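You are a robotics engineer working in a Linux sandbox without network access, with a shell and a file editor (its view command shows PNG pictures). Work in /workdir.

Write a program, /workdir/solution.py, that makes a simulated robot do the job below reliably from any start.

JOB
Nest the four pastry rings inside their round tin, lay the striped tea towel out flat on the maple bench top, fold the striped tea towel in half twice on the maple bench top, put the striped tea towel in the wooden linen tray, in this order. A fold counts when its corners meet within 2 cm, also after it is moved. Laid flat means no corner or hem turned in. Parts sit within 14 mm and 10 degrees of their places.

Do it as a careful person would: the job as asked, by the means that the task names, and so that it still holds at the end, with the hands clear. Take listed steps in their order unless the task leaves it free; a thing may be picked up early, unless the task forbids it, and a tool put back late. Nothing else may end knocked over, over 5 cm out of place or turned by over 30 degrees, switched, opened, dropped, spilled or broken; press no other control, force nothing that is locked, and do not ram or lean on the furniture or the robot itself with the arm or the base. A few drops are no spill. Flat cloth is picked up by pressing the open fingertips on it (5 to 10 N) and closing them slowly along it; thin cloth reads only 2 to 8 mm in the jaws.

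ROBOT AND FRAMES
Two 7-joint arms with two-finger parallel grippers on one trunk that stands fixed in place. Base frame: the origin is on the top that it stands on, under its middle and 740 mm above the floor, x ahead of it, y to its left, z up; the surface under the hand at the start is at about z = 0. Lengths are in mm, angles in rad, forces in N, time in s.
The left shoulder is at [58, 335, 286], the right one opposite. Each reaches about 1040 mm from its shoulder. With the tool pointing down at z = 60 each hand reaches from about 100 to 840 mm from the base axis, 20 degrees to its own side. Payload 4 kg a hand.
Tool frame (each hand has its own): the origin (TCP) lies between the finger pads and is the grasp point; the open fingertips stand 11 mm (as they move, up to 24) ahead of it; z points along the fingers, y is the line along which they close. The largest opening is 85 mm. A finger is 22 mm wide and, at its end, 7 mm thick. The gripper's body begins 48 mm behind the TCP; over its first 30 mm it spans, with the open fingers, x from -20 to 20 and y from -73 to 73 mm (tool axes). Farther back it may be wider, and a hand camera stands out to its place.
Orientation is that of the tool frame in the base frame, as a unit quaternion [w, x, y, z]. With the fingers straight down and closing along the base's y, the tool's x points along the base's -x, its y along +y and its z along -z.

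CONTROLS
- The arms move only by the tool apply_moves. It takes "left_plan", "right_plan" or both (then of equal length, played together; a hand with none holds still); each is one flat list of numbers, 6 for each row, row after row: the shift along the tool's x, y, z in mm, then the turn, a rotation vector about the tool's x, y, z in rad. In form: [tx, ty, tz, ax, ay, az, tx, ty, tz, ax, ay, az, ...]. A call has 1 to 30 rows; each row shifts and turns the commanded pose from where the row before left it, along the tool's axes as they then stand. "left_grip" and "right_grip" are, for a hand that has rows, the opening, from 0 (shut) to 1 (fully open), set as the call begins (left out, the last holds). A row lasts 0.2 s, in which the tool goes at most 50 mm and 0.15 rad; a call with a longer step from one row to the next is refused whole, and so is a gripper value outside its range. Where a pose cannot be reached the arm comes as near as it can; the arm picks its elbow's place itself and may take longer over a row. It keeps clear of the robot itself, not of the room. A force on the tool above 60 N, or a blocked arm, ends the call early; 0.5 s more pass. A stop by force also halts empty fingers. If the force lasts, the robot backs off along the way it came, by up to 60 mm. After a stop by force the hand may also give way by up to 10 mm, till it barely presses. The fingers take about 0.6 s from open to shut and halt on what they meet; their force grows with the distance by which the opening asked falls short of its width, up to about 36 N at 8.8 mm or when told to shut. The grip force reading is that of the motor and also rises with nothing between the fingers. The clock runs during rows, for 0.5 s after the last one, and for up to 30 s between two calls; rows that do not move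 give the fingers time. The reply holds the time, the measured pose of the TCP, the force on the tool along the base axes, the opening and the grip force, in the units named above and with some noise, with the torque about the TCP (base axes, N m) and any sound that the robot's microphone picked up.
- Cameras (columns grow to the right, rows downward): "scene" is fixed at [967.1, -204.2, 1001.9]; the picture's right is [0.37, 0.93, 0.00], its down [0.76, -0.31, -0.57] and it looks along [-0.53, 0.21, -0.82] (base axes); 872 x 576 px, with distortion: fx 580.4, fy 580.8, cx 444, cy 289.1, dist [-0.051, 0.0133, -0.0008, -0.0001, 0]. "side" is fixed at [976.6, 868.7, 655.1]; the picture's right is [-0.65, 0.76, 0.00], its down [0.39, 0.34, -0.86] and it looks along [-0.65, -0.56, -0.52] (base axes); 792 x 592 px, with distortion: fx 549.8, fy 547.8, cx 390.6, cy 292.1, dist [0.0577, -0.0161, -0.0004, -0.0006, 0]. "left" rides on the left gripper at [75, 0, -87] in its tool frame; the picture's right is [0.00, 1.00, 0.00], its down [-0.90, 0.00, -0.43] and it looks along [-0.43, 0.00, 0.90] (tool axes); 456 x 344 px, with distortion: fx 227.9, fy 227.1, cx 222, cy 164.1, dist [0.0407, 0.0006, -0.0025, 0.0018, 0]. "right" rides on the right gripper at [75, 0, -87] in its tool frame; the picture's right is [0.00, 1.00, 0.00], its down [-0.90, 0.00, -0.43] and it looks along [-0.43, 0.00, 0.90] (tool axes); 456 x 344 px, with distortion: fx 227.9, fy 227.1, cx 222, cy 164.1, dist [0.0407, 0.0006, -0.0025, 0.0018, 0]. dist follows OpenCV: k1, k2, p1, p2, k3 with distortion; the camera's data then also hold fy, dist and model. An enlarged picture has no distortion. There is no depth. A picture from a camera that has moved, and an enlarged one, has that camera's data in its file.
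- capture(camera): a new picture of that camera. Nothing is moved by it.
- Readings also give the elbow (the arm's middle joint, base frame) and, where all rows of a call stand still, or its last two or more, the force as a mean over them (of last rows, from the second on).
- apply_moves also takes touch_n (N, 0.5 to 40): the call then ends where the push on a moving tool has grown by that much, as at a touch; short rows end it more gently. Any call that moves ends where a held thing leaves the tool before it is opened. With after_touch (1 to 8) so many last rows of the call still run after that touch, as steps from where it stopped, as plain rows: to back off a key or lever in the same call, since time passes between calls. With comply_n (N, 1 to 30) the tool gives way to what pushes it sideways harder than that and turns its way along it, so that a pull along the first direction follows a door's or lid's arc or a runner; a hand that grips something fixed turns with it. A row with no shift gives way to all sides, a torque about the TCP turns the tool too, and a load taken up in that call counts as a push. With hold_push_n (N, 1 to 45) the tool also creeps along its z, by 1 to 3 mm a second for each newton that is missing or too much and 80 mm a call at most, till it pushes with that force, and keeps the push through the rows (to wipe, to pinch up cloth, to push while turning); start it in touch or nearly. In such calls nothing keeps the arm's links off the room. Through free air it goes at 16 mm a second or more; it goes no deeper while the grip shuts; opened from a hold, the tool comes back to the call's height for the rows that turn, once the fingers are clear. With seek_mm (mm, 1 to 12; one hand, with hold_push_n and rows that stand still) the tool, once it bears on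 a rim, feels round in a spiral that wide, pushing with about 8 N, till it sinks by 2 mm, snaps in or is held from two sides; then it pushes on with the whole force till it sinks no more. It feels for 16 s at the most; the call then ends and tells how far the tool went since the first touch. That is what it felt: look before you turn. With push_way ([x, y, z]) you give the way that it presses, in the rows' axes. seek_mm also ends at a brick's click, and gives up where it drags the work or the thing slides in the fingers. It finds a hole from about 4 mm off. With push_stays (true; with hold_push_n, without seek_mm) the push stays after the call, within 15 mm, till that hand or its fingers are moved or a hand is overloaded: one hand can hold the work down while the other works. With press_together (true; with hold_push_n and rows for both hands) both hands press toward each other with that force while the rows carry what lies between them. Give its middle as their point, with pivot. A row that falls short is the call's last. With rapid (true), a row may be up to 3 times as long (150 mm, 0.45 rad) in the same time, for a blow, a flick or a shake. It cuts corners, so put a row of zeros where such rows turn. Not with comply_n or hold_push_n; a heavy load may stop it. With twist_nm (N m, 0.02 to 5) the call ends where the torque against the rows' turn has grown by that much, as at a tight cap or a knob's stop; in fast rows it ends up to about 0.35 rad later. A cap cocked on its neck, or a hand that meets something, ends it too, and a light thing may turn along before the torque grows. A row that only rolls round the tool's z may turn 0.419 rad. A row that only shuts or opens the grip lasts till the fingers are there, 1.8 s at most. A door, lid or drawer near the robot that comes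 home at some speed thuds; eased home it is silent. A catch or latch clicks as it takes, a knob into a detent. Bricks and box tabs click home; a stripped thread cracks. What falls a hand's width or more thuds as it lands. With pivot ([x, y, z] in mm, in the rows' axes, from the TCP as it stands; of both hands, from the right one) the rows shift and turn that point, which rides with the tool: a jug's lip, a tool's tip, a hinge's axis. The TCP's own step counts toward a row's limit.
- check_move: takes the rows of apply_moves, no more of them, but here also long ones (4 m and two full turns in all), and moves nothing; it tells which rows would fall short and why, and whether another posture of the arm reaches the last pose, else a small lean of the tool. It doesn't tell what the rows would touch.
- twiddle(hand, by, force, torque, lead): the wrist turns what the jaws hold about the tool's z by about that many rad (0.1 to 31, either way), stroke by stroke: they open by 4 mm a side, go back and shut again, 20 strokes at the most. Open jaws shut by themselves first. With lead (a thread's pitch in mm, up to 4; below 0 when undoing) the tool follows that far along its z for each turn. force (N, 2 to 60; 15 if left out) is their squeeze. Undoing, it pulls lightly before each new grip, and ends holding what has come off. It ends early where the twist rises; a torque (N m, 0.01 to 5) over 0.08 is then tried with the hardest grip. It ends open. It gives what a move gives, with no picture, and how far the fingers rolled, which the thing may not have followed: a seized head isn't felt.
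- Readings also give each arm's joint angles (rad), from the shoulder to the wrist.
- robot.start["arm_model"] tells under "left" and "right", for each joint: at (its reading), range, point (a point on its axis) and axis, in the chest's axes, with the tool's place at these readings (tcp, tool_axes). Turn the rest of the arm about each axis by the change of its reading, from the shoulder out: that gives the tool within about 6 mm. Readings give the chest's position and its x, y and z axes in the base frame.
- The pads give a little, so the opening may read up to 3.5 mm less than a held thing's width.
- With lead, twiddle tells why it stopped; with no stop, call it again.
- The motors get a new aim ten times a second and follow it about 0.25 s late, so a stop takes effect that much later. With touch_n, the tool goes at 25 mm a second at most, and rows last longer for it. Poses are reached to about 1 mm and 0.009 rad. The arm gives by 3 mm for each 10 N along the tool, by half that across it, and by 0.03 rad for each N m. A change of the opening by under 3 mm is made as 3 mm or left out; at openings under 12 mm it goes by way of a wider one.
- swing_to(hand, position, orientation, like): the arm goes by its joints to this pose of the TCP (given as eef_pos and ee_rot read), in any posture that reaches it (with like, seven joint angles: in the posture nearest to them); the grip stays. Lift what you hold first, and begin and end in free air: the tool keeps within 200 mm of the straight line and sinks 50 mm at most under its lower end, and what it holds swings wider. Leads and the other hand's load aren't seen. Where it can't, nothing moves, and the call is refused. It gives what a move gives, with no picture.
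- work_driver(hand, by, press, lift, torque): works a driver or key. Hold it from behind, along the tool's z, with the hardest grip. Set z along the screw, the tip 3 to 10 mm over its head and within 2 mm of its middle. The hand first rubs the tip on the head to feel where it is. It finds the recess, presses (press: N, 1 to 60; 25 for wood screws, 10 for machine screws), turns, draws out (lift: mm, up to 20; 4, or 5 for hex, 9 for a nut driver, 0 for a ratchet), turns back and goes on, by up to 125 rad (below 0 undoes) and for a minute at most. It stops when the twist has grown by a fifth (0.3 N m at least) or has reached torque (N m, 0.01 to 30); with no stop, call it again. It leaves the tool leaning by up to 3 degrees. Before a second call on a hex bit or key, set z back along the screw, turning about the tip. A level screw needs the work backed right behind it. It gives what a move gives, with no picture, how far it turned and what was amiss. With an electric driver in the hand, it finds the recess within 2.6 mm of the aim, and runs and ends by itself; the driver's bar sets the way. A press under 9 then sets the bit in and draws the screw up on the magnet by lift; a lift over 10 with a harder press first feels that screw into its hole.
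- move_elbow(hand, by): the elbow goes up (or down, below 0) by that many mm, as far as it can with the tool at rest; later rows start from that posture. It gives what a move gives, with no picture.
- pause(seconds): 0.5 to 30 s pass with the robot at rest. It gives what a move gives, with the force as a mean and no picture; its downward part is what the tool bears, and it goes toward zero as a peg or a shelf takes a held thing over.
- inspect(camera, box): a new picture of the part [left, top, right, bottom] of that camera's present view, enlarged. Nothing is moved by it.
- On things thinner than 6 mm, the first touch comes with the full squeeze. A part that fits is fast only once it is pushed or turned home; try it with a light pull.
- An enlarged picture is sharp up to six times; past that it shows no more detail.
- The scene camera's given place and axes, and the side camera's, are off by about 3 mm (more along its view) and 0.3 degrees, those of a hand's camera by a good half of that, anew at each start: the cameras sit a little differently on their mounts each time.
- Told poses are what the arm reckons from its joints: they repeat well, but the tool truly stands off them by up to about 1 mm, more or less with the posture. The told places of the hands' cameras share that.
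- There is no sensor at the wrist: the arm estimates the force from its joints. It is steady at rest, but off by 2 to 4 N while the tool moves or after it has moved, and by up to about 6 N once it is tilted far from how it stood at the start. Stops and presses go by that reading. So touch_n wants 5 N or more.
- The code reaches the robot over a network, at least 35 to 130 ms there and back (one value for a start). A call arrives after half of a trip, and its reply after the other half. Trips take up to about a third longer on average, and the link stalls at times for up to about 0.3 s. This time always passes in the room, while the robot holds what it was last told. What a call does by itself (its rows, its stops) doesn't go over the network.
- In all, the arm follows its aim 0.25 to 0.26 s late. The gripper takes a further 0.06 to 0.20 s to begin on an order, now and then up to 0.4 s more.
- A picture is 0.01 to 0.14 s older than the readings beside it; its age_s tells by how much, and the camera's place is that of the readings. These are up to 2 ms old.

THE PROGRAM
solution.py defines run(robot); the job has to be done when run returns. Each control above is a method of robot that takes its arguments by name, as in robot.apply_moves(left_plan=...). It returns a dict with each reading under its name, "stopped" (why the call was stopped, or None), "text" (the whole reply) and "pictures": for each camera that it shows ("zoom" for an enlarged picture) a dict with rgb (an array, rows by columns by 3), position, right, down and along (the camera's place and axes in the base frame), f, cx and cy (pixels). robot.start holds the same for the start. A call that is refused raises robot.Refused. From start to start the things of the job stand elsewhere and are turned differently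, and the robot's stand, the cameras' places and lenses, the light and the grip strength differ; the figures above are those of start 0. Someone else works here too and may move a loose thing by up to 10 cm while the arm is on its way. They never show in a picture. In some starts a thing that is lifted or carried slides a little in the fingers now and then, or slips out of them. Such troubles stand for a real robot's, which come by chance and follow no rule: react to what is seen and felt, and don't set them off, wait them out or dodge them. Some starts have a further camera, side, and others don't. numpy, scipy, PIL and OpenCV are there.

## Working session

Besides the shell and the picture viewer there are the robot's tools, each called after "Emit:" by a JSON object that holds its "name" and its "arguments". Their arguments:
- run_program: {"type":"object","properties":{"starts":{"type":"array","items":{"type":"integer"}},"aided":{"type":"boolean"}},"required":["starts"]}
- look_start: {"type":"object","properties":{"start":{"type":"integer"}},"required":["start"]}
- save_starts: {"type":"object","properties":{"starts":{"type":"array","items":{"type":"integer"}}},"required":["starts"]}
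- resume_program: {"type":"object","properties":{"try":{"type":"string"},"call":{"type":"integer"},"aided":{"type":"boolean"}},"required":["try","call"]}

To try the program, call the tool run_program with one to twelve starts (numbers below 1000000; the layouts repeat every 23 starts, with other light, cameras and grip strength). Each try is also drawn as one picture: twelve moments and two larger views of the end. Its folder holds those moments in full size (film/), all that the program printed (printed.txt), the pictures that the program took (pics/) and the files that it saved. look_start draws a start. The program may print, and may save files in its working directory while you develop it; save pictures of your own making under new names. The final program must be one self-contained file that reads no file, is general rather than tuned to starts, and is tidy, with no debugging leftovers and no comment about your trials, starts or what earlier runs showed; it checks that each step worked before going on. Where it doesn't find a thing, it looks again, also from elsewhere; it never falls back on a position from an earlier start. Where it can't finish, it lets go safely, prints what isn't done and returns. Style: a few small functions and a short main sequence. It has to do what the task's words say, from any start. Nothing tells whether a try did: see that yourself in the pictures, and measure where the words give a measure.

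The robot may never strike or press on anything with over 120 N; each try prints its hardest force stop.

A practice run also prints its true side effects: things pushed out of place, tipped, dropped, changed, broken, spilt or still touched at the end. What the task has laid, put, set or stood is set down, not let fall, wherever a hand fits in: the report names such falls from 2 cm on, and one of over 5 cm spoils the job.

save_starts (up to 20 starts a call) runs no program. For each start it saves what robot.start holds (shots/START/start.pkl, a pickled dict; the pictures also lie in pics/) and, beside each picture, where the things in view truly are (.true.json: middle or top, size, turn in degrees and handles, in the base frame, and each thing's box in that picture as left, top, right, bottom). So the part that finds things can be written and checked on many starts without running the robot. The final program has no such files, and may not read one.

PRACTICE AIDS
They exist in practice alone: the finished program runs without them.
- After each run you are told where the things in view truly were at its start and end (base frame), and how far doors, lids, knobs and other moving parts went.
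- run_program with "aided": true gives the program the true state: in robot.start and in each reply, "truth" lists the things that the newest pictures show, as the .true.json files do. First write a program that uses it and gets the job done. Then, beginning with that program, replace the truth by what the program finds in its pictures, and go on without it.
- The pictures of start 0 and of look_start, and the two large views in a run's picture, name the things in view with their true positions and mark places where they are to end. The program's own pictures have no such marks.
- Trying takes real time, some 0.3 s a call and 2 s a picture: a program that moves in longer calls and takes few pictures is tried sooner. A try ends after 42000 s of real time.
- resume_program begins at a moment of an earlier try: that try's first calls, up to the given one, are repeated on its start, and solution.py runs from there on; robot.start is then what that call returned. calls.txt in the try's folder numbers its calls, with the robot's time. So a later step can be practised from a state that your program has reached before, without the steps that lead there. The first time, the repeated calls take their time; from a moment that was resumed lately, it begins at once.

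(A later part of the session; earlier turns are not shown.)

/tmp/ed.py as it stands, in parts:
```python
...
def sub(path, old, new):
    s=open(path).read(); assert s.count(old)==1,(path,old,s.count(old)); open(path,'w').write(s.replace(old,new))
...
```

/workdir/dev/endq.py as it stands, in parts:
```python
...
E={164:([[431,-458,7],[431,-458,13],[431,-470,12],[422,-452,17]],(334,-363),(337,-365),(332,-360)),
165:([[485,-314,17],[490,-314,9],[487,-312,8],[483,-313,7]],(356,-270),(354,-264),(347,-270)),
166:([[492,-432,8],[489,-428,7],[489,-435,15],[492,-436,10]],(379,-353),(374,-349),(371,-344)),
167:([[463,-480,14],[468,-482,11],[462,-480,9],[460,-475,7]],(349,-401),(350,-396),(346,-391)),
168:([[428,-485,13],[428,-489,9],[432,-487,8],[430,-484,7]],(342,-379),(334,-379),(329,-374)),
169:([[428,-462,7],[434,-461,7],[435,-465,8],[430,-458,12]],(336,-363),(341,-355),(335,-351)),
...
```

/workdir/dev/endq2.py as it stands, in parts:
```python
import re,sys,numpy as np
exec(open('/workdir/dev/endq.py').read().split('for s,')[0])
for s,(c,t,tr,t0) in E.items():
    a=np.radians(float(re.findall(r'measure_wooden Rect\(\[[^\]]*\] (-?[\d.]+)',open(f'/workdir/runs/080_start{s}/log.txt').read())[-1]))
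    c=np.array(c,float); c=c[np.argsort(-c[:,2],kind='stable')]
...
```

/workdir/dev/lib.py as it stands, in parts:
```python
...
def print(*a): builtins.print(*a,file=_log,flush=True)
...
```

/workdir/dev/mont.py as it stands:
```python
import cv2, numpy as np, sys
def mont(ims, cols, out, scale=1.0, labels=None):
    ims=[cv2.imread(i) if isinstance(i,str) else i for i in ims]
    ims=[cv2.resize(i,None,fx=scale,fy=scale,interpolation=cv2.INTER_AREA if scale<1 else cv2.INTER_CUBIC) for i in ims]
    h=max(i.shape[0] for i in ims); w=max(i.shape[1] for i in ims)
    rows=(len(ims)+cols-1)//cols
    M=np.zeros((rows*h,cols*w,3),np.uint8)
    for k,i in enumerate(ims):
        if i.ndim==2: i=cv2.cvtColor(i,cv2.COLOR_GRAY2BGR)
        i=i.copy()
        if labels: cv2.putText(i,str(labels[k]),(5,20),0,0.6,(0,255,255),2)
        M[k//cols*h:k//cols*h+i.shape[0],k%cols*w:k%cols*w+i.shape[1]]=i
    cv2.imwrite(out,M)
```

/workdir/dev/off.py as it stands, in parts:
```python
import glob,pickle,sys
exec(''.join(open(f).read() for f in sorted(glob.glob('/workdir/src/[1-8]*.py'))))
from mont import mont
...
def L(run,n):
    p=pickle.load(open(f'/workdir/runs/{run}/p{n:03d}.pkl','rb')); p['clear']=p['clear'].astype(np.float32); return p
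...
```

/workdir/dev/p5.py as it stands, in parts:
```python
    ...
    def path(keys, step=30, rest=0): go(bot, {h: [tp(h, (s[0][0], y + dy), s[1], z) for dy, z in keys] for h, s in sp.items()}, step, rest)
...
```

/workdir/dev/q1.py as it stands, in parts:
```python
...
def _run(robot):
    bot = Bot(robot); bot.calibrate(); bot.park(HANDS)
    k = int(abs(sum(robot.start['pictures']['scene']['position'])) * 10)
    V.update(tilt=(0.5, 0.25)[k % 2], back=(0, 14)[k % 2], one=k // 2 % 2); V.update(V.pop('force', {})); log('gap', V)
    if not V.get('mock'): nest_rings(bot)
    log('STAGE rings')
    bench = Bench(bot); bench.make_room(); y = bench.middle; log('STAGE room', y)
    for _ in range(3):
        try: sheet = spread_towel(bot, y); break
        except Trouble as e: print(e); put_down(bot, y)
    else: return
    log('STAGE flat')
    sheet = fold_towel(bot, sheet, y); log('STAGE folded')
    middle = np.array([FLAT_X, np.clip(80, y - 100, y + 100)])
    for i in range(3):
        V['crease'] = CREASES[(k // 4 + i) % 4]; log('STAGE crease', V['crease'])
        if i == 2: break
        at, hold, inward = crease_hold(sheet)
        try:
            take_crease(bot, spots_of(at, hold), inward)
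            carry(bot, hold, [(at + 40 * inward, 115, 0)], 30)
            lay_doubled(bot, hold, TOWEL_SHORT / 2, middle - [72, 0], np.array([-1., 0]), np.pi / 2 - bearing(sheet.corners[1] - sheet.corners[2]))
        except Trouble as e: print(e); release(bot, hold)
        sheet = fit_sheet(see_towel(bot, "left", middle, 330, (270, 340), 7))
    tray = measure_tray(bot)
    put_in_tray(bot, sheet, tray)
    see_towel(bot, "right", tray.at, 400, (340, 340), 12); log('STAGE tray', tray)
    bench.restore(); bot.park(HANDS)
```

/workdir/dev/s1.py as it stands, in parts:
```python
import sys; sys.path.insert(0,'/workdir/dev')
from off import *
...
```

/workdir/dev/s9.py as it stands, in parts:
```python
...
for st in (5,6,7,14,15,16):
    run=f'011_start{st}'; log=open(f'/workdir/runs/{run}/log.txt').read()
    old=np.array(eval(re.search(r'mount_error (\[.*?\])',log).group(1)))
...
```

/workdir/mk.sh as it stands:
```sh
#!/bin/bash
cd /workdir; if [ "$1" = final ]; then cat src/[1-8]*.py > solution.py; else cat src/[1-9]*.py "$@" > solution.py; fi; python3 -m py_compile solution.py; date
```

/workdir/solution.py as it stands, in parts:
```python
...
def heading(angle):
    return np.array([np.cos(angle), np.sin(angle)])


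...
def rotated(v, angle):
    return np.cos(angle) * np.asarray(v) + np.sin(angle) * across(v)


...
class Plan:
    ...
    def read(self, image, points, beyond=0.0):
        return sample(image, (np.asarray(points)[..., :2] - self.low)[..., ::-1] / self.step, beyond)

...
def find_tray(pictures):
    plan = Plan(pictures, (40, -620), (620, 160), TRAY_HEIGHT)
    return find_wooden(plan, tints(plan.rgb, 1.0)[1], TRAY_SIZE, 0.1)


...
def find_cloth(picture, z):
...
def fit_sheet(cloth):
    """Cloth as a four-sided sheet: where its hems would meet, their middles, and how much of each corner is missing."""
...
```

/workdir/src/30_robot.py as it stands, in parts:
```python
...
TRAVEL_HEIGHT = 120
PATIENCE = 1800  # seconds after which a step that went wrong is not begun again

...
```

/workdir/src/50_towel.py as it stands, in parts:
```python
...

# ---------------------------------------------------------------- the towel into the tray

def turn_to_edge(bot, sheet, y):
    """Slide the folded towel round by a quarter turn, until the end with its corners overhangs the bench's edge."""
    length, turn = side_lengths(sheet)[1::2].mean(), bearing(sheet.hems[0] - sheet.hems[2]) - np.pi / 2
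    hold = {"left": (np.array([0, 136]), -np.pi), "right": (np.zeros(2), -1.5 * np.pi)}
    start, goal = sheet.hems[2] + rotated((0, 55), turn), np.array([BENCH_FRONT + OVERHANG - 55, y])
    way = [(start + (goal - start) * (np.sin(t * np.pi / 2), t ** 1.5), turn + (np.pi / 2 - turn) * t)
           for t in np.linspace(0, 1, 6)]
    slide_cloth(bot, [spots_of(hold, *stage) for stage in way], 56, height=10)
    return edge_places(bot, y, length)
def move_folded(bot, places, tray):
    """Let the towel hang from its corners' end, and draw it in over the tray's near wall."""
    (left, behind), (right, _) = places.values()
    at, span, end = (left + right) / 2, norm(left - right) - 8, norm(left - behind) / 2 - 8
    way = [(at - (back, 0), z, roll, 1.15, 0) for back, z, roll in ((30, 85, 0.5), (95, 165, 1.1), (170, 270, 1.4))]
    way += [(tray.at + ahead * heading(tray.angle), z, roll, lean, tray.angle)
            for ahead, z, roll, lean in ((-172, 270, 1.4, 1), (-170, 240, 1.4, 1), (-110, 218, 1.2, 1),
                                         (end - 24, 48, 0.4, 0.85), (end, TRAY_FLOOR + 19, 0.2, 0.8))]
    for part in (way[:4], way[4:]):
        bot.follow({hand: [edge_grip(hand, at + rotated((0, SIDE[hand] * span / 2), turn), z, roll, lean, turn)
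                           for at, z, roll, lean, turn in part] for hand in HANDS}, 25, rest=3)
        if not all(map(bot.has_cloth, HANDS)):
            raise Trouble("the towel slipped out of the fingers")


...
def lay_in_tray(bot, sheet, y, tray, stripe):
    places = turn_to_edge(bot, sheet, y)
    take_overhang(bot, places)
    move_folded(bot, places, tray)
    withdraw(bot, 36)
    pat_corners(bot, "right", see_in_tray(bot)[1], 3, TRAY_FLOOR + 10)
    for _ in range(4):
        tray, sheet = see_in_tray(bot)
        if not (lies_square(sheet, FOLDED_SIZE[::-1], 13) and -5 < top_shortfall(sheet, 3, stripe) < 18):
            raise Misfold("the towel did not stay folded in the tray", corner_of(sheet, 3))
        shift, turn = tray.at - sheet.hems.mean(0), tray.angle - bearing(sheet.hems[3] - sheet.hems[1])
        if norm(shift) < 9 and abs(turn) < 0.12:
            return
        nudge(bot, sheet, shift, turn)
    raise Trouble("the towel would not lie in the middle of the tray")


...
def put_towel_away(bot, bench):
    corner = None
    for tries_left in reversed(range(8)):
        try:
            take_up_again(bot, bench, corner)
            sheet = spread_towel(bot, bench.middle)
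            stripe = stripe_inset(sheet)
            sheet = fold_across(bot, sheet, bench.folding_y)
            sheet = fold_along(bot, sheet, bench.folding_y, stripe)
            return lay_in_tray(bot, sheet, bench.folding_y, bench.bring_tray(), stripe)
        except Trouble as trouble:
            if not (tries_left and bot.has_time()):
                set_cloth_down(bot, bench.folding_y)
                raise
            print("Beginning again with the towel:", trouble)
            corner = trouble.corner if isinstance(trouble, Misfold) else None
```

```bash
cd /workdir; sed -n 1,30p dev/off.py; cat > dev/cent.py <<'E'
import sys,re,pickle,numpy as np; sys.path.insert(0,'/workdir')
import solution as S
exec(open('/workdir/dev/endq.py').read().split('for s,')[0])
sys.path.insert(0,'/workdir/dev'); from off import L
errs=[]
for s,(c,t,tr,t0) in E.items():
    run=f'080_start{s}'; Ls=open(f'/workdir/runs/{run}/log.txt').read().splitlines()
    i=max(k for k,l in enumerate(Ls) if 'STAGE tray' in l); n=int(re.match(r'\[(\d+)',Ls[i])[1])
    tray=S.find_tray([L(run,n-2)]); sh=S.fit_sheet(S.find_cloth(L(run,n),S.TRAY_FLOOR+7))
    m=sh.hems.mean(0)-tray.at; true=np.subtract(t,tr); errs.append(true-m)
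    print(s,'measured',np.round(m,1),'true',true,'true-measured',np.round(true-m,1))
print(np.mean(errs,0),np.std(errs,0))
E
python3 dev/cent.py
```

```text
import glob,pickle,sys
exec(''.join(open(f).read() for f in sorted(glob.glob('/workdir/src/[1-8]*.py'))))
from mont import mont
def prep(p,wood=None):
    if wood is None:
        g=np.array([(x,y,0) for x in range(270,560,10) for y in range(-400,600,10)],float)
        u=project(p,g).astype(int); u=u[(u[:,0]>=0)&(u[:,0]<456)&(u[:,1]>=0)&(u[:,1]<190)]
        wood=np.median(p['rgb'][u[:,1],u[:,0]],0).astype(np.float32)
    p['wood']=wood; p['clear']=np.ones(p['rgb'].shape[:2],np.float32)
    if 'dist' in p and p['rgb'].shape[1]==456: p['clear'][192:]=0
    return p
def L(run,n):
    p=pickle.load(open(f'/workdir/runs/{run}/p{n:03d}.pkl','rb')); p['clear']=p['clear'].astype(np.float32); return p
def bgr(p): return p['rgb'][...,::-1].copy()
def dots(im,p,pts,c=(0,255,255),r=1):
    for u in project(p,pts).reshape(-1,2): cv2.circle(im,tuple(np.round(u).astype(int)),r,c,-1)
    return im
164 measured [-1.3  5.5] true [-3  2] true-measured [-1.7 -3.5]
165 measured [-3.4 -2.7] true [ 2 -6] true-measured [ 5.4 -3.3]
166 measured [ 0.5 -0.2] true [ 5 -4] true-measured [ 4.5 -3.8]
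167 measured [-1.4 -1.2] true [-1 -5] true-measured [ 0.4 -3.8]
168 measured [5.4 3.9] true [8 0] true-measured [ 2.6 -3.9]
169 measured [-3.7 -3.2] true [-5 -8] true-measured [-1.3 -4.8]
170 measured [3.3 5.1] true [6 0] true-measured [ 2.7 -5.1]
171 measured [-0.7  0.6] true [ 1 -4] true-measured [ 1.7 -4.6]
172 measured [-5.1 -2.2] true [-2 -6] true-measured [ 3.1 -3.8]
173 measured [-1.6  0.6] true [ 2 -3] true-measured [ 3.6 -3.6]
174 measured [-1.7  2.2] true [2 0] true-measured [ 3.7 -2.2]
175 measured [0.2 3.3] true [ 0 -2] true-measured [-0.2 -5.3]
[ 2.04862451 -3.97460781] [2.1887984  0.82922659]
```

```bash
cd /workdir; cp solution.py dev/solution_081.py; cat > /tmp/e83.py <<'E'
exec(open('/tmp/ed.py').read())
T='src/50_towel.py'
sub('src/30_robot.py','PATIENCE = 1800','PATIENCE = 2700')
sub(T,'reversed(range(8))','reversed(range(12))')
sub(T,'''# ---------------------------------------------------------------- the towel into the tray

''','''# ---------------------------------------------------------------- the towel into the tray

OUTLINE_BIAS = (-1, 4)  # from the folded towel's middle to that of its outline as seen, in the tray's axes


def place_in(tray):
    return tray.at + rotated(OUTLINE_BIAS, tray.angle)


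''')
sub(T,'way += [(tray.at + ahead * heading(tray.angle)','way += [(place_in(tray) + ahead * heading(tray.angle)')
sub(T,'shift, turn = tray.at - sheet.hems.mean(0)','shift, turn = place_in(tray) - sheet.hems.mean(0)')
E
python3 /tmp/e83.py; ./mk.sh dev/xlib.py dev/hooks.py dev/q7.py; for n in 17 3 2; do TIN=450 timeout 180 python3 dev/mock.py $n | tail -4; done; ./mk.sh final; awk 'length>120' solution.py; diff dev/solution_081.py solution.py; md5sum solution.py
```

```text
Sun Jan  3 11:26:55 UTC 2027
slid [ 72.         164.05508116] [ 400.         -243.94491884]
slid [ -72.         -164.05508116] [ 328. -408.]
[151|245] MOCK close 136.00 P([395.0, 168.0, 30.0]) P([475.0, 58.0, 30.0]) x46
[181|307] STAGE tray [] 
slid [ 68.         135.61339836] [ 400.        -265.9921687]
slid [-68.        -94.0078313] [ 332. -360.]
[158|255] MOCK close 136.00 P([395.0, 168.0, 30.0]) P([475.0, 58.0, 30.0]) x46
[188|317] STAGE tray [] 
slid [28.         85.09909103] [ 400. -230.]
slid [-28. -45.] [ 372. -275.]
[158|257] MOCK close 136.00 P([395.0, 168.0, 30.0]) P([475.0, 58.0, 30.0]) x46
[188|320] STAGE tray [] 
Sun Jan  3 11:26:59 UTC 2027
526c526
< PATIENCE = 1800  # seconds after which a step that went wrong is not begun again
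---
> PATIENCE = 2700  # seconds after which a step that went wrong is not begun again
1663a1664,1670
> OUTLINE_BIAS = (-1, 4)  # from the folded towel's middle to that of its outline as seen, in the tray's axes
> 
> 
> def place_in(tray):
>     return tray.at + rotated(OUTLINE_BIAS, tray.angle)
> 
> 
1680c1687
<     way += [(tray.at + ahead * heading(tray.angle), z, roll, lean, tray.angle)
---
>     way += [(place_in(tray) + ahead * heading(tray.angle), z, roll, lean, tray.angle)
1718c1725
<         shift, turn = tray.at - sheet.hems.mean(0), tray.angle - bearing(sheet.hems[3] - sheet.hems[1])
---
>         shift, turn = place_in(tray) - sheet.hems.mean(0), tray.angle - bearing(sheet.hems[3] - sheet.hems[1])
1739c1746
<     for tries_left in reversed(range(8)):
---
>     for tries_left in reversed(range(12)):
7f2cd5944c56600931267bfbfc5789d7  solution.py
```

Emit:
{"name": "run_program", "arguments": {"starts": [188,189,190,191,192,193,194,195,196,197,198,199], "aided": false}}

```text
start 188: the program ran to its end; ended at 464 s after 313 calls; force stops 0; side effects: none; picture: runs/082_start188/film.png
truly, at the start (base frame, mm): shallow round tin middle [491.0, 571.0, 17.0], turned -113.0 degrees; red pastry ring middle [337.0, 591.0, 24.0], turned 91.0 degrees; yellow pastry ring middle [435.0, 313.0, 14.0], turned -169.0 degrees; green pastry ring middle [285.0, 456.0, 24.0], turned 48.0 degrees; blue pastry ring middle [372.0, 468.0, 24.0], turned -177.0 degrees; striped tea towel middle [410.0, 94.0, 22.0], its own corners [[411.0, 135.0, 1.0], [314.0, 7.0, 1.0], [442.0, 38.0, 35.0], [549.0, 206.0, 2.0]], 20% lying open; maple bench top top [182.0, 130.0, 0.0], turned 90.0 degrees; wooden linen tray top [347.0, -270.0, 6.0], turned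 105.0 degrees; long drying board middle [402.0, 500.0, 5.0], turned 90.0 degrees; wooden linen tray middle [347.0, -270.0, 15.0], turned 105.0 degrees
truly, at the end (base frame, mm): shallow round tin middle [491.0, 571.0, 17.0], turned -113.0 degrees; red pastry ring middle [491.0, 571.0, 27.0], turned 78.0 degrees; yellow pastry ring middle [491.0, 572.0, 27.0], turned -137.0 degrees; green pastry ring middle [490.0, 570.0, 27.0], turned 47.0 degrees; blue pastry ring middle [490.0, 571.0, 27.0], turned -172.0 degrees; striped tea towel middle [351.0, -275.0, 9.0], its own corners [[482.0, -314.0, 15.0], [482.0, -323.0, 11.0], [482.0, -329.0, 12.0], [459.0, -319.0, 7.0]], 27% lying open; maple bench top top [182.0, 130.0, 0.0], turned 90.0 degrees; wooden linen tray top [353.0, -270.0, 6.0], turned 105.0 degrees; long drying board middle [402.0, 500.0, 5.0], turned 90.0 degrees; wooden linen tray middle [353.0, -270.0, 15.0], turned 105.0 degrees
truly, parts that move: small pan clasp turns from 0 (shut) to 90 (open) degrees: 90 at the start, 90 to 90 on the way, 90 at the end; cream bakery box lid flap turns from 90 (shut) to 0 (open) degrees: 0 at the start, 0 to 0 on the way, 0 at the end; cream bakery box right lid wing turns from 90 (shut) to 0 (open) degrees: 0 at the start, 0 to 0 on the way, 0 at the end; cream bakery box right back ear turns from 90 (shut) to 0 (open) degrees: 0 at the start, 0 to 0 on the way, 0 at the end; cream bakery box lid turns from 90 (shut) to 0 (open) degrees: 0 at the start, 0 to 0 on the way, 0 at the end; cream bakery box back wall turns from 90 (shut) to 0 (open) degrees: -0 at the start, -0 to -0 on the way, -0 at the end; cream bakery box right front ear turns from 90 (shut) to 0 (open) degrees: -0 at the start, -0 to -0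 on the way, -0 at the end; cream bakery box inner wall turns from 90 (shut) to 0 (open) degrees: 0 at the start, 0 to 0 on the way, 0 at the end

start 189: the program ran to its end; ended at 494 s after 308 calls; force stops 0; side effects: none; picture: runs/082_start189/film.png
truly, at the start (base frame, mm): shallow round tin middle [483.0, 432.0, 17.0], turned -108.0 degrees; red pastry ring middle [486.0, 353.0, 24.0], turned 164.0 degrees; yellow pastry ring middle [341.0, 401.0, 24.0], turned 30.0 degrees; green pastry ring middle [360.0, 476.0, 24.0], turned 65.0 degrees; blue pastry ring middle [407.0, 302.0, 20.0], turned 65.0 degrees; striped tea towel middle [395.0, 109.0, 22.0], its own corners [[381.0, 131.0, 1.0], [287.0, 35.0, 1.0], [411.0, 46.0, 33.0], [539.0, 222.0, 2.0]], 22% lying open; maple bench top top [182.0, 80.0, 0.0], turned 90.0 degrees; wooden linen tray top [371.0, -344.0, 6.0], turned 90.0 degrees; long drying board middle [418.0, 418.0, 5.0], turned 91.0 degrees
truly, at the end (base frame, mm): shallow round tin middle [483.0, 433.0, 17.0], turned -108.0 degrees; red pastry ring middle [484.0, 433.0, 27.0], turned 107.0 degrees; yellow pastry ring middle [482.0, 432.0, 27.0], turned 0.0 degrees; green pastry ring middle [484.0, 432.0, 27.0], turned 53.0 degrees; blue pastry ring middle [483.0, 433.0, 27.0], turned 167.0 degrees; striped tea towel middle [377.0, -346.0, 9.0], its own corners [[493.0, -422.0, 16.0], [495.0, -425.0, 12.0], [493.0, -425.0, 9.0], [490.0, -423.0, 7.0]], 27% lying open; maple bench top top [182.0, 80.0, 0.0], turned 90.0 degrees; wooden linen tray top [372.0, -345.0, 6.0], turned 90.0 degrees; wooden linen tray middle [372.0, -345.0, 15.0], turned 90.0 degrees; long drying board middle [418.0, 418.0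, 5.0], turned 91.0 degrees

start 190: the program ran to its end; ended at 481 s after 308 calls; force stops 0; side effects: none; picture: runs/082_start190/film.png
truly, at the start (base frame, mm): shallow round tin middle [525.0, 359.0, 17.0], turned 51.0 degrees; red pastry ring middle [503.0, 475.0, 24.0], turned 75.0 degrees; yellow pastry ring middle [424.0, 257.0, 14.0], turned 148.0 degrees; green pastry ring middle [291.0, 371.0, 24.0], turned 67.0 degrees; blue pastry ring middle [403.0, 344.0, 24.0], turned -90.0 degrees; striped tea towel middle [392.0, 94.0, 22.0], its own corners [[398.0, 135.0, 1.0], [319.0, -7.0, 1.0], [425.0, 41.0, 26.0], [500.0, 243.0, 2.0]], 21% lying open; maple bench top top [182.0, 30.0, 0.0], turned 90.0 degrees; wooden linen tray top [346.0, -391.0, 6.0], turned 93.0 degrees; long drying board middle [408.0, 392.0, 5.0], turned 90.0 degrees
truly, at the end (base frame, mm): shallow round tin middle [525.0, 359.0, 17.0], turned 51.0 degrees; red pastry ring middle [525.0, 358.0, 27.0], turned 61.0 degrees; yellow pastry ring middle [525.0, 359.0, 27.0], turned -144.0 degrees; green pastry ring middle [525.0, 359.0, 27.0], turned 60.0 degrees; blue pastry ring middle [526.0, 360.0, 27.0], turned -89.0 degrees; striped tea towel middle [350.0, -394.0, 9.0], its own corners [[465.0, -471.0, 18.0], [462.0, -473.0, 18.0], [464.0, -476.0, 10.0], [460.0, -471.0, 7.0]], 26% lying open; maple bench top top [182.0, 30.0, 0.0], turned 90.0 degrees; wooden linen tray top [348.0, -394.0, 6.0], turned 92.0 degrees; wooden linen tray middle [348.0, -394.0, 15.0], turned 92.0 degrees; long drying board middle [408.0, 392.0, 5.0], turned 90.0 degrees
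truly, parts that move: cream bakery box right lid wing turns from 90 (shut) to 0 (open) degrees: 0 at the start, 0 to 0 on the way, 0 at the end; cream bakery box right back ear turns from 90 (shut) to 0 (open) degrees: 0 at the start, 0 to 0 on the way, 0 at the end; cream bakery box right side turns from 90 (shut) to 0 (open) degrees: 0 at the start, 0 to 0 on the way, 0 at the end; cream bakery box right front ear turns from 90 (shut) to 0 (open) degrees: -0 at the start, -0 to -0 on the way, -0 at the end

start 191: the program ran to its end; ended at 518 s after 337 calls; force stops 0; side effects: none; picture: runs/082_start191/film.png
truly, at the start (base frame, mm): shallow round tin middle [503.0, 343.0, 17.0], turned 96.0 degrees; red pastry ring middle [461.0, 523.0, 15.0], turned -1.0 degrees; yellow pastry ring middle [435.0, 196.0, 14.0], turned -126.0 degrees; green pastry ring middle [376.0, 483.0, 24.0], turned -85.0 degrees; blue pastry ring middle [379.0, 396.0, 24.0], turned -111.0 degrees; striped tea towel middle [338.0, -10.0, 24.0], its own corners [[323.0, 20.0, 1.0], [244.0, -87.0, 1.0], [351.0, -76.0, 23.0], [467.0, 91.0, 1.0]], 19% lying open; maple bench top top [182.0, 30.0, 0.0], turned 90.0 degrees; wooden linen tray top [329.0, -374.0, 6.0], turned 71.0 degrees; long drying board middle [402.0, 400.0, 5.0], turned 90.0 degrees
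truly, at the end (base frame, mm): shallow round tin middle [503.0, 343.0, 17.0], turned 96.0 degrees; red pastry ring middle [503.0, 343.0, 27.0], turned -180.0 degrees; yellow pastry ring middle [503.0, 344.0, 27.0], turned -105.0 degrees; green pastry ring middle [503.0, 343.0, 27.0], turned -139.0 degrees; blue pastry ring middle [502.0, 344.0, 27.0], turned -121.0 degrees; striped tea towel middle [332.0, -375.0, 9.0], its own corners [[411.0, -487.0, 14.0], [413.0, -495.0, 10.0], [408.0, -491.0, 9.0], [402.0, -490.0, 7.0]], 27% lying open; maple bench top top [182.0, 30.0, 0.0], turned 90.0 degrees; wooden linen tray top [331.0, -375.0, 6.0], turned 70.0 degrees; wooden linen tray middle [331.0, -375.0, 15.0], turned 70.0 degrees; long drying board middle [402.0, 400.0, 5.0], turned 90.0 degrees
truly, parts that move: cream bakery box right lid wing turns from 90 (shut) to 0 (open) degrees: 0 at the start, 0 to 0 on the way, 0 at the end; cream bakery box right back ear turns from 90 (shut) to 0 (open) degrees: 0 at the start, 0 to 0 on the way, 0 at the end; cream bakery box right side turns from 90 (shut) to 0 (open) degrees: 0 at the start, 0 to 0 on the way, 0 at the end; cream bakery box right front ear turns from 90 (shut) to 0 (open) degrees: -0 at the start, -0 to -0 on the way, -0 at the end

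start 192: the program ran to its end; ended at 481 s after 317 calls; force stops 0; side effects: none; picture: runs/082_start192/film.png
truly, at the start (base frame, mm): shallow round tin middle [485.0, 473.0, 17.0], turned 69.0 degrees; red pastry ring middle [501.0, 308.0, 24.0], turned -30.0 degrees; yellow pastry ring middle [375.0, 402.0, 24.0], turned 131.0 degrees; green pastry ring middle [385.0, 486.0, 24.0], turned -119.0 degrees; blue pastry ring middle [388.0, 255.0, 14.0], turned -47.0 degrees; striped tea towel middle [367.0, -15.0, 21.0], its own corners [[367.0, 25.0, 1.0], [285.0, -114.0, 1.0], [394.0, -82.0, 23.0], [488.0, 111.0, 2.0]], 20% lying open; maple bench top top [182.0, 30.0, 0.0], turned 90.0 degrees; wooden linen tray top [335.0, -351.0, 6.0], turned 80.0 degrees; long drying board middle [402.0, 400.0, 5.0], turned 90.0 degrees
truly, at the end (base frame, mm): shallow round tin middle [486.0, 473.0, 17.0], turned 69.0 degrees; red pastry ring middle [485.0, 472.0, 27.0], turned -9.0 degrees; yellow pastry ring middle [486.0, 472.0, 27.0], turned 106.0 degrees; green pastry ring middle [485.0, 471.0, 27.0], turned -126.0 degrees; blue pastry ring middle [483.0, 471.0, 27.0], turned -63.0 degrees; striped tea towel middle [335.0, -347.0, 9.0], its own corners [[433.0, -443.0, 15.0], [438.0, -446.0, 12.0], [436.0, -448.0, 11.0], [430.0, -438.0, 9.0]], 27% lying open; maple bench top top [182.0, 30.0, 0.0], turned 90.0 degrees; wooden linen tray top [338.0, -353.0, 6.0], turned 81.0 degrees; wooden linen tray middle [338.0, -353.0, 15.0], turned 81.0 degrees; long drying board middle [402.0, 400.0, 5.0], turned 90.0 degrees
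truly, parts that move: small pan clasp turns from 0 (shut) to 90 (open) degrees: 90 at the start, 90 to 90 on the way, 90 at the end; cream bakery box right lid wing turns from 90 (shut) to 0 (open) degrees: 0 at the start, 0 to 0 on the way, 0 at the end; cream bakery box lid flap turns from 90 (shut) to 0 (open) degrees: 0 at the start, 0 to 0 on the way, 0 at the end; cream bakery box lid turns from 90 (shut) to 0 (open) degrees: 0 at the start, 0 to 0 on the way, 0 at the end; cream bakery box right back ear turns from 90 (shut) to 0 (open) degrees: 0 at the start, 0 to 0 on the way, 0 at the end; cream bakery box right front ear turns from 90 (shut) to 0 (open) degrees: -0 at the start, -0 to -0 on the way, -0 at the end; cream bakery box inner wall turns from 90 (shut) to 0 (open) degrees: 0 at the start, 0 to 0 on the way, 0 at the end; cream bakery box wall top turns from 90 (shut) to 0 (open) degrees: -0 at the start, -0 to -0 on the way, -0 at the end

start 193: the program ran to its end; ended at 913 s after 577 calls; force stops 0; side effects: none; picture: runs/082_start193/film.png
truly, at the start (base frame, mm): shallow round tin middle [503.0, 492.0, 17.0], turned 26.0 degrees; red pastry ring middle [524.0, 357.0, 24.0], turned -87.0 degrees; yellow pastry ring middle [398.0, 257.0, 14.0], turned -42.0 degrees; green pastry ring middle [308.0, 472.0, 24.0], turned -19.0 degrees; blue pastry ring middle [450.0, 366.0, 24.0], turned 142.0 degrees; striped tea towel middle [406.0, 64.0, 21.0], its own corners [[397.0, 95.0, 1.0], [304.0, -20.0, 1.0], [418.0, -6.0, 26.0], [551.0, 177.0, 2.0]], 21% lying open; maple bench top top [182.0, 30.0, 0.0], turned 90.0 degrees; wooden linen tray top [328.0, -384.0, 6.0], turned 76.0 degrees; long drying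 board middle [398.0, 395.0, 5.0], turned 100.0 degrees
truly, at the end (base frame, mm): shallow round tin middle [503.0, 492.0, 17.0], turned 26.0 degrees; red pastry ring middle [503.0, 493.0, 27.0], turned -70.0 degrees; yellow pastry ring middle [503.0, 492.0, 27.0], turned -10.0 degrees; green pastry ring middle [502.0, 491.0, 27.0], turned -28.0 degrees; blue pastry ring middle [503.0, 492.0, 27.0], turned 111.0 degrees; striped tea towel middle [326.0, -389.0, 10.0], its own corners [[421.0, -491.0, 10.0], [417.0, -489.0, 7.0], [417.0, -494.0, 15.0], [417.0, -496.0, 12.0]], 26% lying open; maple bench top top [182.0, 30.0, 0.0], turned 90.0 degrees; wooden linen tray top [328.0, -387.0, 6.0], turned 77.0 degrees; wooden linen tray middle [328.0, -387.0, 15.0], turned 77.0 degrees; long drying board middle [399.0, 395.0, 5.0], turned 100.0 degrees
truly, parts that move: small pan clasp turns from 0 (shut) to 90 (open) degrees: 90 at the start, 90 to 90 on the way, 90 at the end; cream bakery box right lid wing turns from 90 (shut) to 0 (open) degrees: 0 at the start, 0 to 0 on the way, 0 at the end; cream bakery box lid flap turns from 90 (shut) to 0 (open) degrees: 0 at the start, 0 to 0 on the way, 0 at the end; cream bakery box right back ear turns from 90 (shut) to 0 (open) degrees: 0 at the start, 0 to 0 on the way, 0 at the end; cream bakery box lid turns from 90 (shut) to 0 (open) degrees: 0 at the start, 0 to 0 on the way, 0 at the end; cream bakery box back wall turns from 90 (shut) to 0 (open) degrees: -0 at the start, -0 to -0 on the way, -0 at the end; cream bakery box right front ear turns from 90 (shut) to 0 (open) degrees: -0 at the start, -0 to -0 on the way, -0 at the end; cream bakery box inner wall turns from 90 (shut) to 0 (open) degrees: 0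 at the start, 0 to 0 on the way, 0 at the end
Trying again: the fingers did not get hold
Beginning again with the towel: the corners of the second fold do not meet

start 194: the program ran to its end; ended at 532 s after 348 calls; force stops 0; side effects: none; picture: runs/082_start194/film.png
truly, at the start (base frame, mm): shallow round tin middle [496.0, 541.0, 17.0], turned 28.0 degrees; red pastry ring middle [509.0, 426.0, 24.0], turned 160.0 degrees; yellow pastry ring middle [389.0, 324.0, 14.0], turned 114.0 degrees; green pastry ring middle [333.0, 537.0, 24.0], turned -87.0 degrees; blue pastry ring middle [423.0, 445.0, 24.0], turned -87.0 degrees; striped tea towel middle [359.0, 122.0, 20.0], its own corners [[356.0, 164.0, 1.0], [270.0, 27.0, 1.0], [376.0, 66.0, 19.0], [479.0, 259.0, 1.0]], 19% lying open; maple bench top top [182.0, 130.0, 0.0], turned 90.0 degrees; wooden linen tray top [364.0, -282.0, 6.0], turned 96.0 degrees; long drying board middle [425.0, 493.0, 5.0], turned 93.0 degrees; wooden linen tray middle [364.0, -282.0, 15.0], turned 96.0 degrees
truly, at the end (base frame, mm): shallow round tin middle [496.0, 541.0, 17.0], turned 28.0 degrees; red pastry ring middle [497.0, 541.0, 27.0], turned 174.0 degrees; yellow pastry ring middle [496.0, 541.0, 27.0], turned 149.0 degrees; green pastry ring middle [497.0, 541.0, 27.0], turned -98.0 degrees; blue pastry ring middle [496.0, 540.0, 27.0], turned -87.0 degrees; striped tea towel middle [371.0, -287.0, 9.0], its own corners [[495.0, -350.0, 15.0], [497.0, -352.0, 8.0], [495.0, -353.0, 7.0], [487.0, -353.0, 7.0]], 26% lying open; maple bench top top [182.0, 130.0, 0.0], turned 90.0 degrees; wooden linen tray top [368.0, -284.0, 6.0], turned 97.0 degrees; wooden linen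 tray middle [368.0, -284.0, 15.0], turned 97.0 degrees; long drying board middle [425.0, 493.0, 5.0], turned 93.0 degrees
truly, parts that move: small pan clasp turns from 0 (shut) to 90 (open) degrees: 90 at the start, 90 to 90 on the way, 90 at the end; cream bakery box right lid wing turns from 90 (shut) to 0 (open) degrees: 0 at the start, 0 to 0 on the way, 0 at the end; cream bakery box right back ear turns from 90 (shut) to 0 (open) degrees: 0 at the start, 0 to 0 on the way, 0 at the end; cream bakery box lid flap turns from 90 (shut) to 0 (open) degrees: 0 at the start, 0 to 0 on the way, 0 at the end; cream bakery box lid turns from 90 (shut) to 0 (open) degrees: 0 at the start, 0 to 0 on the way, 0 at the end; cream bakery box back wall turns from 90 (shut) to 0 (open) degrees: -0 at the start, -0 to -0 on the way, -0 at the end; cream bakery box right side turns from 90 (shut) to 0 (open) degrees: 0 at the start, 0 to 0 on the way, 0 at the end; cream bakery box right front ear turns from 90 (shut) to 0 (open) degrees: -0 at the start, -0 to -0 on the way, -0 at the end

start 195: the program ran to its end; ended at 548 s after 374 calls; force stops 0; side effects: none; picture: runs/082_start195/film.png
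truly, at the start (base frame, mm): shallow round tin middle [510.0, 376.0, 17.0], turned -44.0 degrees; red pastry ring middle [448.0, 524.0, 15.0], turned 176.0 degrees; yellow pastry ring middle [351.0, 255.0, 14.0], turned -152.0 degrees; green pastry ring middle [312.0, 448.0, 24.0], turned -90.0 degrees; blue pastry ring middle [451.0, 211.0, 14.0], turned -89.0 degrees; striped tea towel middle [380.0, -18.0, 21.0], its own corners [[374.0, 23.0, 5.0], [291.0, -113.0, 1.0], [405.0, -75.0, 18.0], [507.0, 107.0, 2.0]], 19% lying open; maple bench top top [182.0, 30.0, 0.0], turned 90.0 degrees; wooden linen tray top [331.0, -372.0, 6.0], turned 79.0 degrees; long drying board middle [402.0, 400.0, 5.0], turned 90.0 degrees
truly, at the end (base frame, mm): shallow round tin middle [510.0, 376.0, 17.0], turned -44.0 degrees; red pastry ring middle [509.0, 375.0, 27.0], turned 49.0 degrees; yellow pastry ring middle [511.0, 376.0, 27.0], turned -132.0 degrees; green pastry ring middle [510.0, 376.0, 27.0], turned -118.0 degrees; blue pastry ring middle [510.0, 376.0, 27.0], turned -21.0 degrees; striped tea towel middle [333.0, -372.0, 10.0], its own corners [[426.0, -472.0, 15.0], [430.0, -476.0, 10.0], [427.0, -471.0, 9.0], [427.0, -469.0, 7.0]], 26% lying open; maple bench top top [182.0, 30.0, 0.0], turned 90.0 degrees; wooden linen tray top [334.0, -373.0, 6.0], turned 78.0 degrees; wooden linen tray middle [334.0, -373.0, 15.0], turned 78.0 degrees; long drying board middle [402.0, 400.0, 5.0], turned 90.0 degrees
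truly, parts that move: cream bakery box right lid wing turns from 90 (shut) to 0 (open) degrees: 0 at the start, 0 to 0 on the way, 0 at the end; cream bakery box lid flap turns from 90 (shut) to 0 (open) degrees: 0 at the start, 0 to 0 on the way, 0 at the end; cream bakery box lid turns from 90 (shut) to 0 (open) degrees: 0 at the start, 0 to 0 on the way, 0 at the end; cream bakery box right back ear turns from 90 (shut) to 0 (open) degrees: 0 at the start, 0 to 0 on the way, 0 at the end; cream bakery box back wall turns from 90 (shut) to 0 (open) degrees: -0 at the start, -0 to -0 on the way, -0 at the end; cream bakery box right side turns from 90 (shut) to 0 (open) degrees: 0 at the start, 0 to 0 on the way, 0 at the end; cream bakery box right front ear turns from 90 (shut) to 0 (open) degrees: -0 at the start, -0 to -0 on the way, -0 at the end; cream bakery box front wall turns from 90 (shut) to 0 (open) degrees: -0 at the start, -0 to -0 on the way, -0 at the end
Trying again: stopped in row 5 (left hand): the held thing left the tool; the commanded pose is now the measured one

start 196: the program ran to its end; ended at 2873 s after 1734 calls; force stops 0; side effects: none; picture: runs/082_start196/film.png
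truly, at the start (base frame, mm): shallow round tin middle [507.0, 499.0, 17.0], turned 167.0 degrees; red pastry ring middle [395.0, 593.0, 24.0], turned -105.0 degrees; yellow pastry ring middle [402.0, 321.0, 14.0], turned 134.0 degrees; green pastry ring middle [335.0, 591.0, 24.0], turned -87.0 degrees; blue pastry ring middle [368.0, 463.0, 24.0], turned -122.0 degrees; striped tea towel middle [374.0, 87.0, 19.0], its own corners [[369.0, 123.0, 1.0], [308.0, -17.0, 1.0], [396.0, 31.0, 22.0], [478.0, 233.0, 2.0]], 20% lying open; maple bench top top [182.0, 130.0, 0.0], turned 90.0 degrees; wooden linen tray top [331.0, -299.0, 6.0], turned 89.0 degrees; long drying board middle [402.0, 500.0, 5.0], turned 90.0 degrees
truly, at the end (base frame, mm): shallow round tin middle [511.0, 515.0, 17.0], turned 171.0 degrees; red pastry ring middle [509.0, 514.0, 27.0], turned -89.0 degrees; yellow pastry ring middle [510.0, 515.0, 27.0], turned 159.0 degrees; green pastry ring middle [510.0, 514.0, 27.0], turned -106.0 degrees; blue pastry ring middle [511.0, 515.0, 27.0], turned -121.0 degrees; striped tea towel middle [390.0, 117.0, 18.0], its own corners [[436.0, 121.0, 9.0], [258.0, 77.0, 11.0], [508.0, 85.0, 1.0], [383.0, 140.0, 18.0]], 23% lying open; maple bench top top [182.0, 130.0, 0.0], turned 90.0 degrees; wooden linen tray top [331.0, -299.0, 6.0], turned 89.0 degrees; wooden linen tray middle [331.0, -299.0, 15.0], turned 89.0 degrees; long drying board middle [406.0, 509.0, 5.0], turned 94.0 degrees
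truly, parts that move: cream bakery box right lid wing turns from 90 (shut) to 0 (open) degrees: 0 at the start, 0 to 0 on the way, 0 at the end; cream bakery box right back ear turns from 90 (shut) to 0 (open) degrees: 0 at the start, 0 to 0 on the way, 0 at the end; cream bakery box right side turns from 90 (shut) to 0 (open) degrees: 0 at the start, 0 to 0 on the way, 0 at the end; cream bakery box right front ear turns from 90 (shut) to 0 (open) degrees: -0 at the start, -0 to -0 on the way, -0 at the end
Beginning again with the towel: the corners of the second fold do not meet
Beginning again with the towel: stopped in row 14 (right hand): the arm was blocked (hand on something outside); the commanded pose is now the measured one
Not done, because the towel would not lie flat: lay the towel flat, fold it twice and put it in the tray

start 197: the program ran to its end; ended at 455 s after 309 calls; force stops 0; side effects: none; picture: runs/082_start197/film.png
truly, at the start (base frame, mm): shallow round tin middle [514.0, 484.0, 17.0], turned 54.0 degrees; red pastry ring middle [296.0, 480.0, 24.0], turned 123.0 degrees; yellow pastry ring middle [404.0, 349.0, 14.0], turned 87.0 degrees; green pastry ring middle [327.0, 559.0, 24.0], turned -43.0 degrees; blue pastry ring middle [398.0, 455.0, 24.0], turned -89.0 degrees; striped tea towel middle [370.0, 170.0, 20.0], its own corners [[366.0, 205.0, 1.0], [277.0, 84.0, 1.0], [393.0, 112.0, 22.0], [502.0, 294.0, 1.0]], 20% lying open; maple bench top top [182.0, 130.0, 0.0], turned 90.0 degrees; wooden linen tray top [374.0, -285.0, 6.0], turned 83.0 degrees; long drying board middle [403.0, 503.0, 5.0], turned 91.0 degrees; wooden linen tray middle [374.0, -285.0, 15.0], turned 83.0 degrees
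truly, at the end (base frame, mm): shallow round tin middle [514.0, 484.0, 17.0], turned 54.0 degrees; red pastry ring middle [514.0, 484.0, 27.0], turned 109.0 degrees; yellow pastry ring middle [513.0, 483.0, 27.0], turned 147.0 degrees; green pastry ring middle [515.0, 484.0, 27.0], turned -64.0 degrees; blue pastry ring middle [514.0, 484.0, 27.0], turned -99.0 degrees; striped tea towel middle [374.0, -284.0, 9.0], its own corners [[479.0, -371.0, 16.0], [483.0, -374.0, 11.0], [483.0, -375.0, 9.0], [481.0, -369.0, 7.0]], 26% lying open; maple bench top top [182.0, 130.0, 0.0], turned 90.0 degrees; wooden linen tray top [375.0, -287.0, 6.0], turned 85.0 degrees; wooden linen tray middle [375.0, -287.0, 15.0], turned 85.0 degrees; long drying board middle [403.0, 503.0, 5.0], turned 91.0 degrees
truly, parts that move: small pan clasp turns from 0 (shut) to 90 (open) degrees: 90 at the start, 90 to 90 on the way, 90 at the end; cream bakery box lid flap turns from 90 (shut) to 0 (open) degrees: 0 at the start, 0 to 0 on the way, 0 at the end; cream bakery box right lid wing turns from 90 (shut) to 0 (open) degrees: 0 at the start, 0 to 0 on the way, 0 at the end; cream bakery box lid turns from 90 (shut) to 0 (open) degrees: 0 at the start, 0 to 0 on the way, 0 at the end; cream bakery box right back ear turns from 90 (shut) to 0 (open) degrees: 0 at the start, 0 to 0 on the way, 0 at the end; cream bakery box right side turns from 90 (shut) to 0 (open) degrees: 0 at the start, 0 to 0 on the way, 0 at the end; cream bakery box back wall turns from 90 (shut) to 0 (open) degrees: -0 at the start, -0 to -0 on the way, -0 at the end; cream bakery box right front ear turns from 90 (shut) to 0 (open) degrees: -0 at the start, -0 to -0 on the way, -0 at the end

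start 198: the program ran to its end; ended at 2807 s after 1760 calls; force stops 0; side effects: none; picture: runs/082_start198/film.png
truly, at the start (base frame, mm): shallow round tin middle [504.0, 477.0, 17.0], turned 77.0 degrees; red pastry ring middle [288.0, 527.0, 24.0], turned -24.0 degrees; yellow pastry ring middle [332.0, 460.0, 24.0], turned 54.0 degrees; green pastry ring middle [318.0, 597.0, 24.0], turned -27.0 degrees; blue pastry ring middle [343.0, 296.0, 14.0], turned -105.0 degrees; striped tea towel middle [347.0, 204.0, 21.0], its own corners [[351.0, 244.0, 1.0], [239.0, 131.0, 1.0], [353.0, 134.0, 20.0], [507.0, 300.0, 2.0]], 21% lying open; wooden linen tray top [381.0, -271.0, 6.0], turned 91.0 degrees; long drying board middle [388.0, 507.0, 5.0], turned 91.0 degrees; wooden linen tray middle [381.0, -271.0, 15.0], turned 91.0 degrees
truly, at the end (base frame, mm): shallow round tin middle [504.0, 477.0, 17.0], turned 77.0 degrees; red pastry ring middle [503.0, 477.0, 27.0], turned -83.0 degrees; yellow pastry ring middle [503.0, 478.0, 27.0], turned 47.0 degrees; green pastry ring middle [505.0, 478.0, 27.0], turned -55.0 degrees; blue pastry ring middle [505.0, 477.0, 27.0], turned -36.0 degrees; striped tea towel middle [476.0, 149.0, -5.0], its own corners [[601.0, -84.0, -54.0], [589.0, 370.0, -62.0], [320.0, 388.0, 5.0], [327.0, -51.0, 1.0]], 79% lying open; maple bench top top [182.0, 130.0, 0.0], turned 90.0 degrees; wooden linen tray top [381.0, -271.0, 6.0], turned 91.0 degrees; long drying board middle [388.0, 507.0, 5.0], turned 91.0 degrees; wooden linen tray middle [381.0, -271.0, 15.0], turned 91.0 degrees
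truly, parts that move: cream bakery box right lid wing turns from 90 (shut) to 0 (open) degrees: 0 at the start, 0 to 0 on the way, 0 at the end; cream bakery box right back ear turns from 90 (shut) to 0 (open) degrees: 0 at the start, 0 to 0 on the way, 0 at the end; cream bakery box right side turns from 90 (shut) to 0 (open) degrees: 0 at the start, 0 to 0 on the way, 0 at the end; cream bakery box right front ear turns from 90 (shut) to 0 (open) degrees: -0 at the start, -0 to -0 on the way, -0 at the end
Trying again: stopped in row 5 (left hand): the held thing left the tool; the commanded pose is now the measured one
Beginning again with the towel: the corners of the second fold do not meet
Beginning again with the towel: stopped in row 6 (left hand): the held thing left the tool; the commanded pose is now the measured one
Beginning again with the towel: the fingers did not get hold of a corner of the towel
Not done, because the towel would not lie flat: lay the towel flat, fold it twice and put it in the tray

start 199: the program ran to its end; ended at 498 s after 326 calls; force stops 0; side effects: none; picture: runs/082_start199/film.png
truly, at the start (base frame, mm): shallow round tin middle [525.0, 498.0, 16.0], turned 116.0 degrees; red pastry ring middle [397.0, 450.0, 24.0], turned -90.0 degrees; yellow pastry ring middle [332.0, 372.0, 24.0], turned 5.0 degrees; green pastry ring middle [312.0, 448.0, 24.0], turned -90.0 degrees; blue pastry ring middle [338.0, 232.0, 14.0], turned 8.0 degrees; striped tea towel middle [360.0, 0.0, 21.0], its own corners [[359.0, 38.0, 1.0], [265.0, -87.0, 1.0], [388.0, -59.0, 20.0], [489.0, 133.0, 2.0]], 21% lying open; maple bench top top [182.0, 30.0, 0.0], turned 90.0 degrees; wooden linen tray top [348.0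, -394.0, 6.0], turned 86.0 degrees; long drying board middle [402.0, 400.0, 5.0], turned 90.0 degrees
truly, at the end (base frame, mm): shallow round tin middle [517.0, 465.0, 17.0], turned 114.0 degrees; red pastry ring middle [518.0, 464.0, 27.0], turned -93.0 degrees; yellow pastry ring middle [517.0, 465.0, 27.0], turned 64.0 degrees; green pastry ring middle [517.0, 464.0, 27.0], turned -99.0 degrees; blue pastry ring middle [516.0, 465.0, 27.0], turned 43.0 degrees; striped tea towel middle [352.0, -390.0, 10.0], its own corners [[459.0, -477.0, 16.0], [461.0, -480.0, 16.0], [459.0, -477.0, 9.0], [454.0, -475.0, 7.0]], 26% lying open; maple bench top top [182.0, 30.0, 0.0], turned 90.0 degrees; wooden linen tray top [349.0, -392.0, 6.0], turned 87.0 degrees; wooden linen tray middle [349.0, -392.0, 15.0], turned 87.0 degrees; long drying board middle [402.0, 400.0, 5.0], turned 90.0 degrees
truly, parts that move: cream bakery box right lid wing turns from 90 (shut) to 0 (open) degrees: 0 at the start, 0 to 0 on the way, 0 at the end; cream bakery box lid turns from 90 (shut) to 0 (open) degrees: 0 at the start, 0 to 0 on the way, 0 at the end; cream bakery box right back ear turns from 90 (shut) to 0 (open) degrees: 0 at the start, 0 to 0 on the way, 0 at the end; cream bakery box back wall turns from 90 (shut) to 0 (open) degrees: -0 at the start, -0 to -0 on the way, -0 at the end; cream bakery box right side turns from 90 (shut) to 0 (open) degrees: 0 at the start, 0 to 0 on the way, 0 at the end; cream bakery box right front ear turns from 90 (shut) to 0 (open) degrees: -0 at the start, -0 to -0 on the way, -0 at the end; cream bakery box front wall turns from 90 (shut) to 0 (open) degrees: -0 at the start, -0 to -0 on the way, -0 at the end; cream bakery box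 inner wall turns from 90 (shut) to 0 (open) degrees: 0 at the start, 0 to 0 on the way, 0 at the end
```

```bash
cd /workdir; cp solution.py dev/solution_082.py; for s in 188 196 198; do ls runs/082_start$s; ls runs/082_start$s/pics | wc -l; done; ls runs/082_start196/pics | tail -12; cat runs/082_start196/pics/$(ls runs/082_start196/pics | grep json | tail -1); nproc; ls -la --time-style=full-iso runs/082_*/printed.txt runs/082_*/calls.txt | awk '{print $7,$9}'
```

```text
calls.txt
film
film.png
pics
printed.txt
solution.py
126
calls.txt
film
film.png
pics
printed.txt
solution.py
302
calls.txt
film
film.png
pics
printed.txt
solution.py
302
917_zoom.json
917_zoom.png
933_zoom.json
933_zoom.png
938_zoom.json
938_zoom.png
953_zoom.json
953_zoom.png
959_zoom.json
959_zoom.png
986_zoom.json
986_zoom.png
{"position": [485.5, 127.1, 470.9], "right": [0.0002, -1.0, -0.001], "down": [-0.9026, -0.0007, 0.4305], "along": [-0.4305, 0.0008, -0.9026], "f": 255.0, "cx": 229.4, "cy": 200.0, "age_s": 0.026}2
00:00:00.000000000 runs/082_start188/calls.txt
11:27:48.409810584 runs/082_start188/printed.txt
00:00:00.000000000 runs/082_start189/calls.txt
11:27:50.707190327 runs/082_start189/printed.txt
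00:00:00.000000000 runs/082_start190/calls.txt
11:28:37.799288889 runs/082_start190/printed.txt
00:00:00.000000000 runs/082_start191/calls.txt
11:27:50.181373416 runs/082_start191/printed.txt
00:00:00.000000000 runs/082_start192/calls.txt
11:27:49.710225875 runs/082_start192/printed.txt
00:00:00.000000000 runs/082_start193/calls.txt
11:51:47.958164432 runs/082_start193/printed.txt
00:00:00.000000000 runs/082_start194/calls.txt
11:28:35.097389840 runs/082_start194/printed.txt
00:00:00.000000000 runs/082_start195/calls.txt
11:30:19.186219489 runs/082_start195/printed.txt
00:00:00.000000000 runs/082_start196/calls.txt
15:17:53.069670473 runs/082_start196/printed.txt
00:00:00.000000000 runs/082_start197/calls.txt
11:28:34.006885290 runs/082_start197/printed.txt
00:00:00.000000000 runs/082_start198/calls.txt
15:10:09.297592323 runs/082_start198/printed.txt
00:00:00.000000000 runs/082_start199/calls.txt
11:27:48.824065212 runs/082_start199/printed.txt
```

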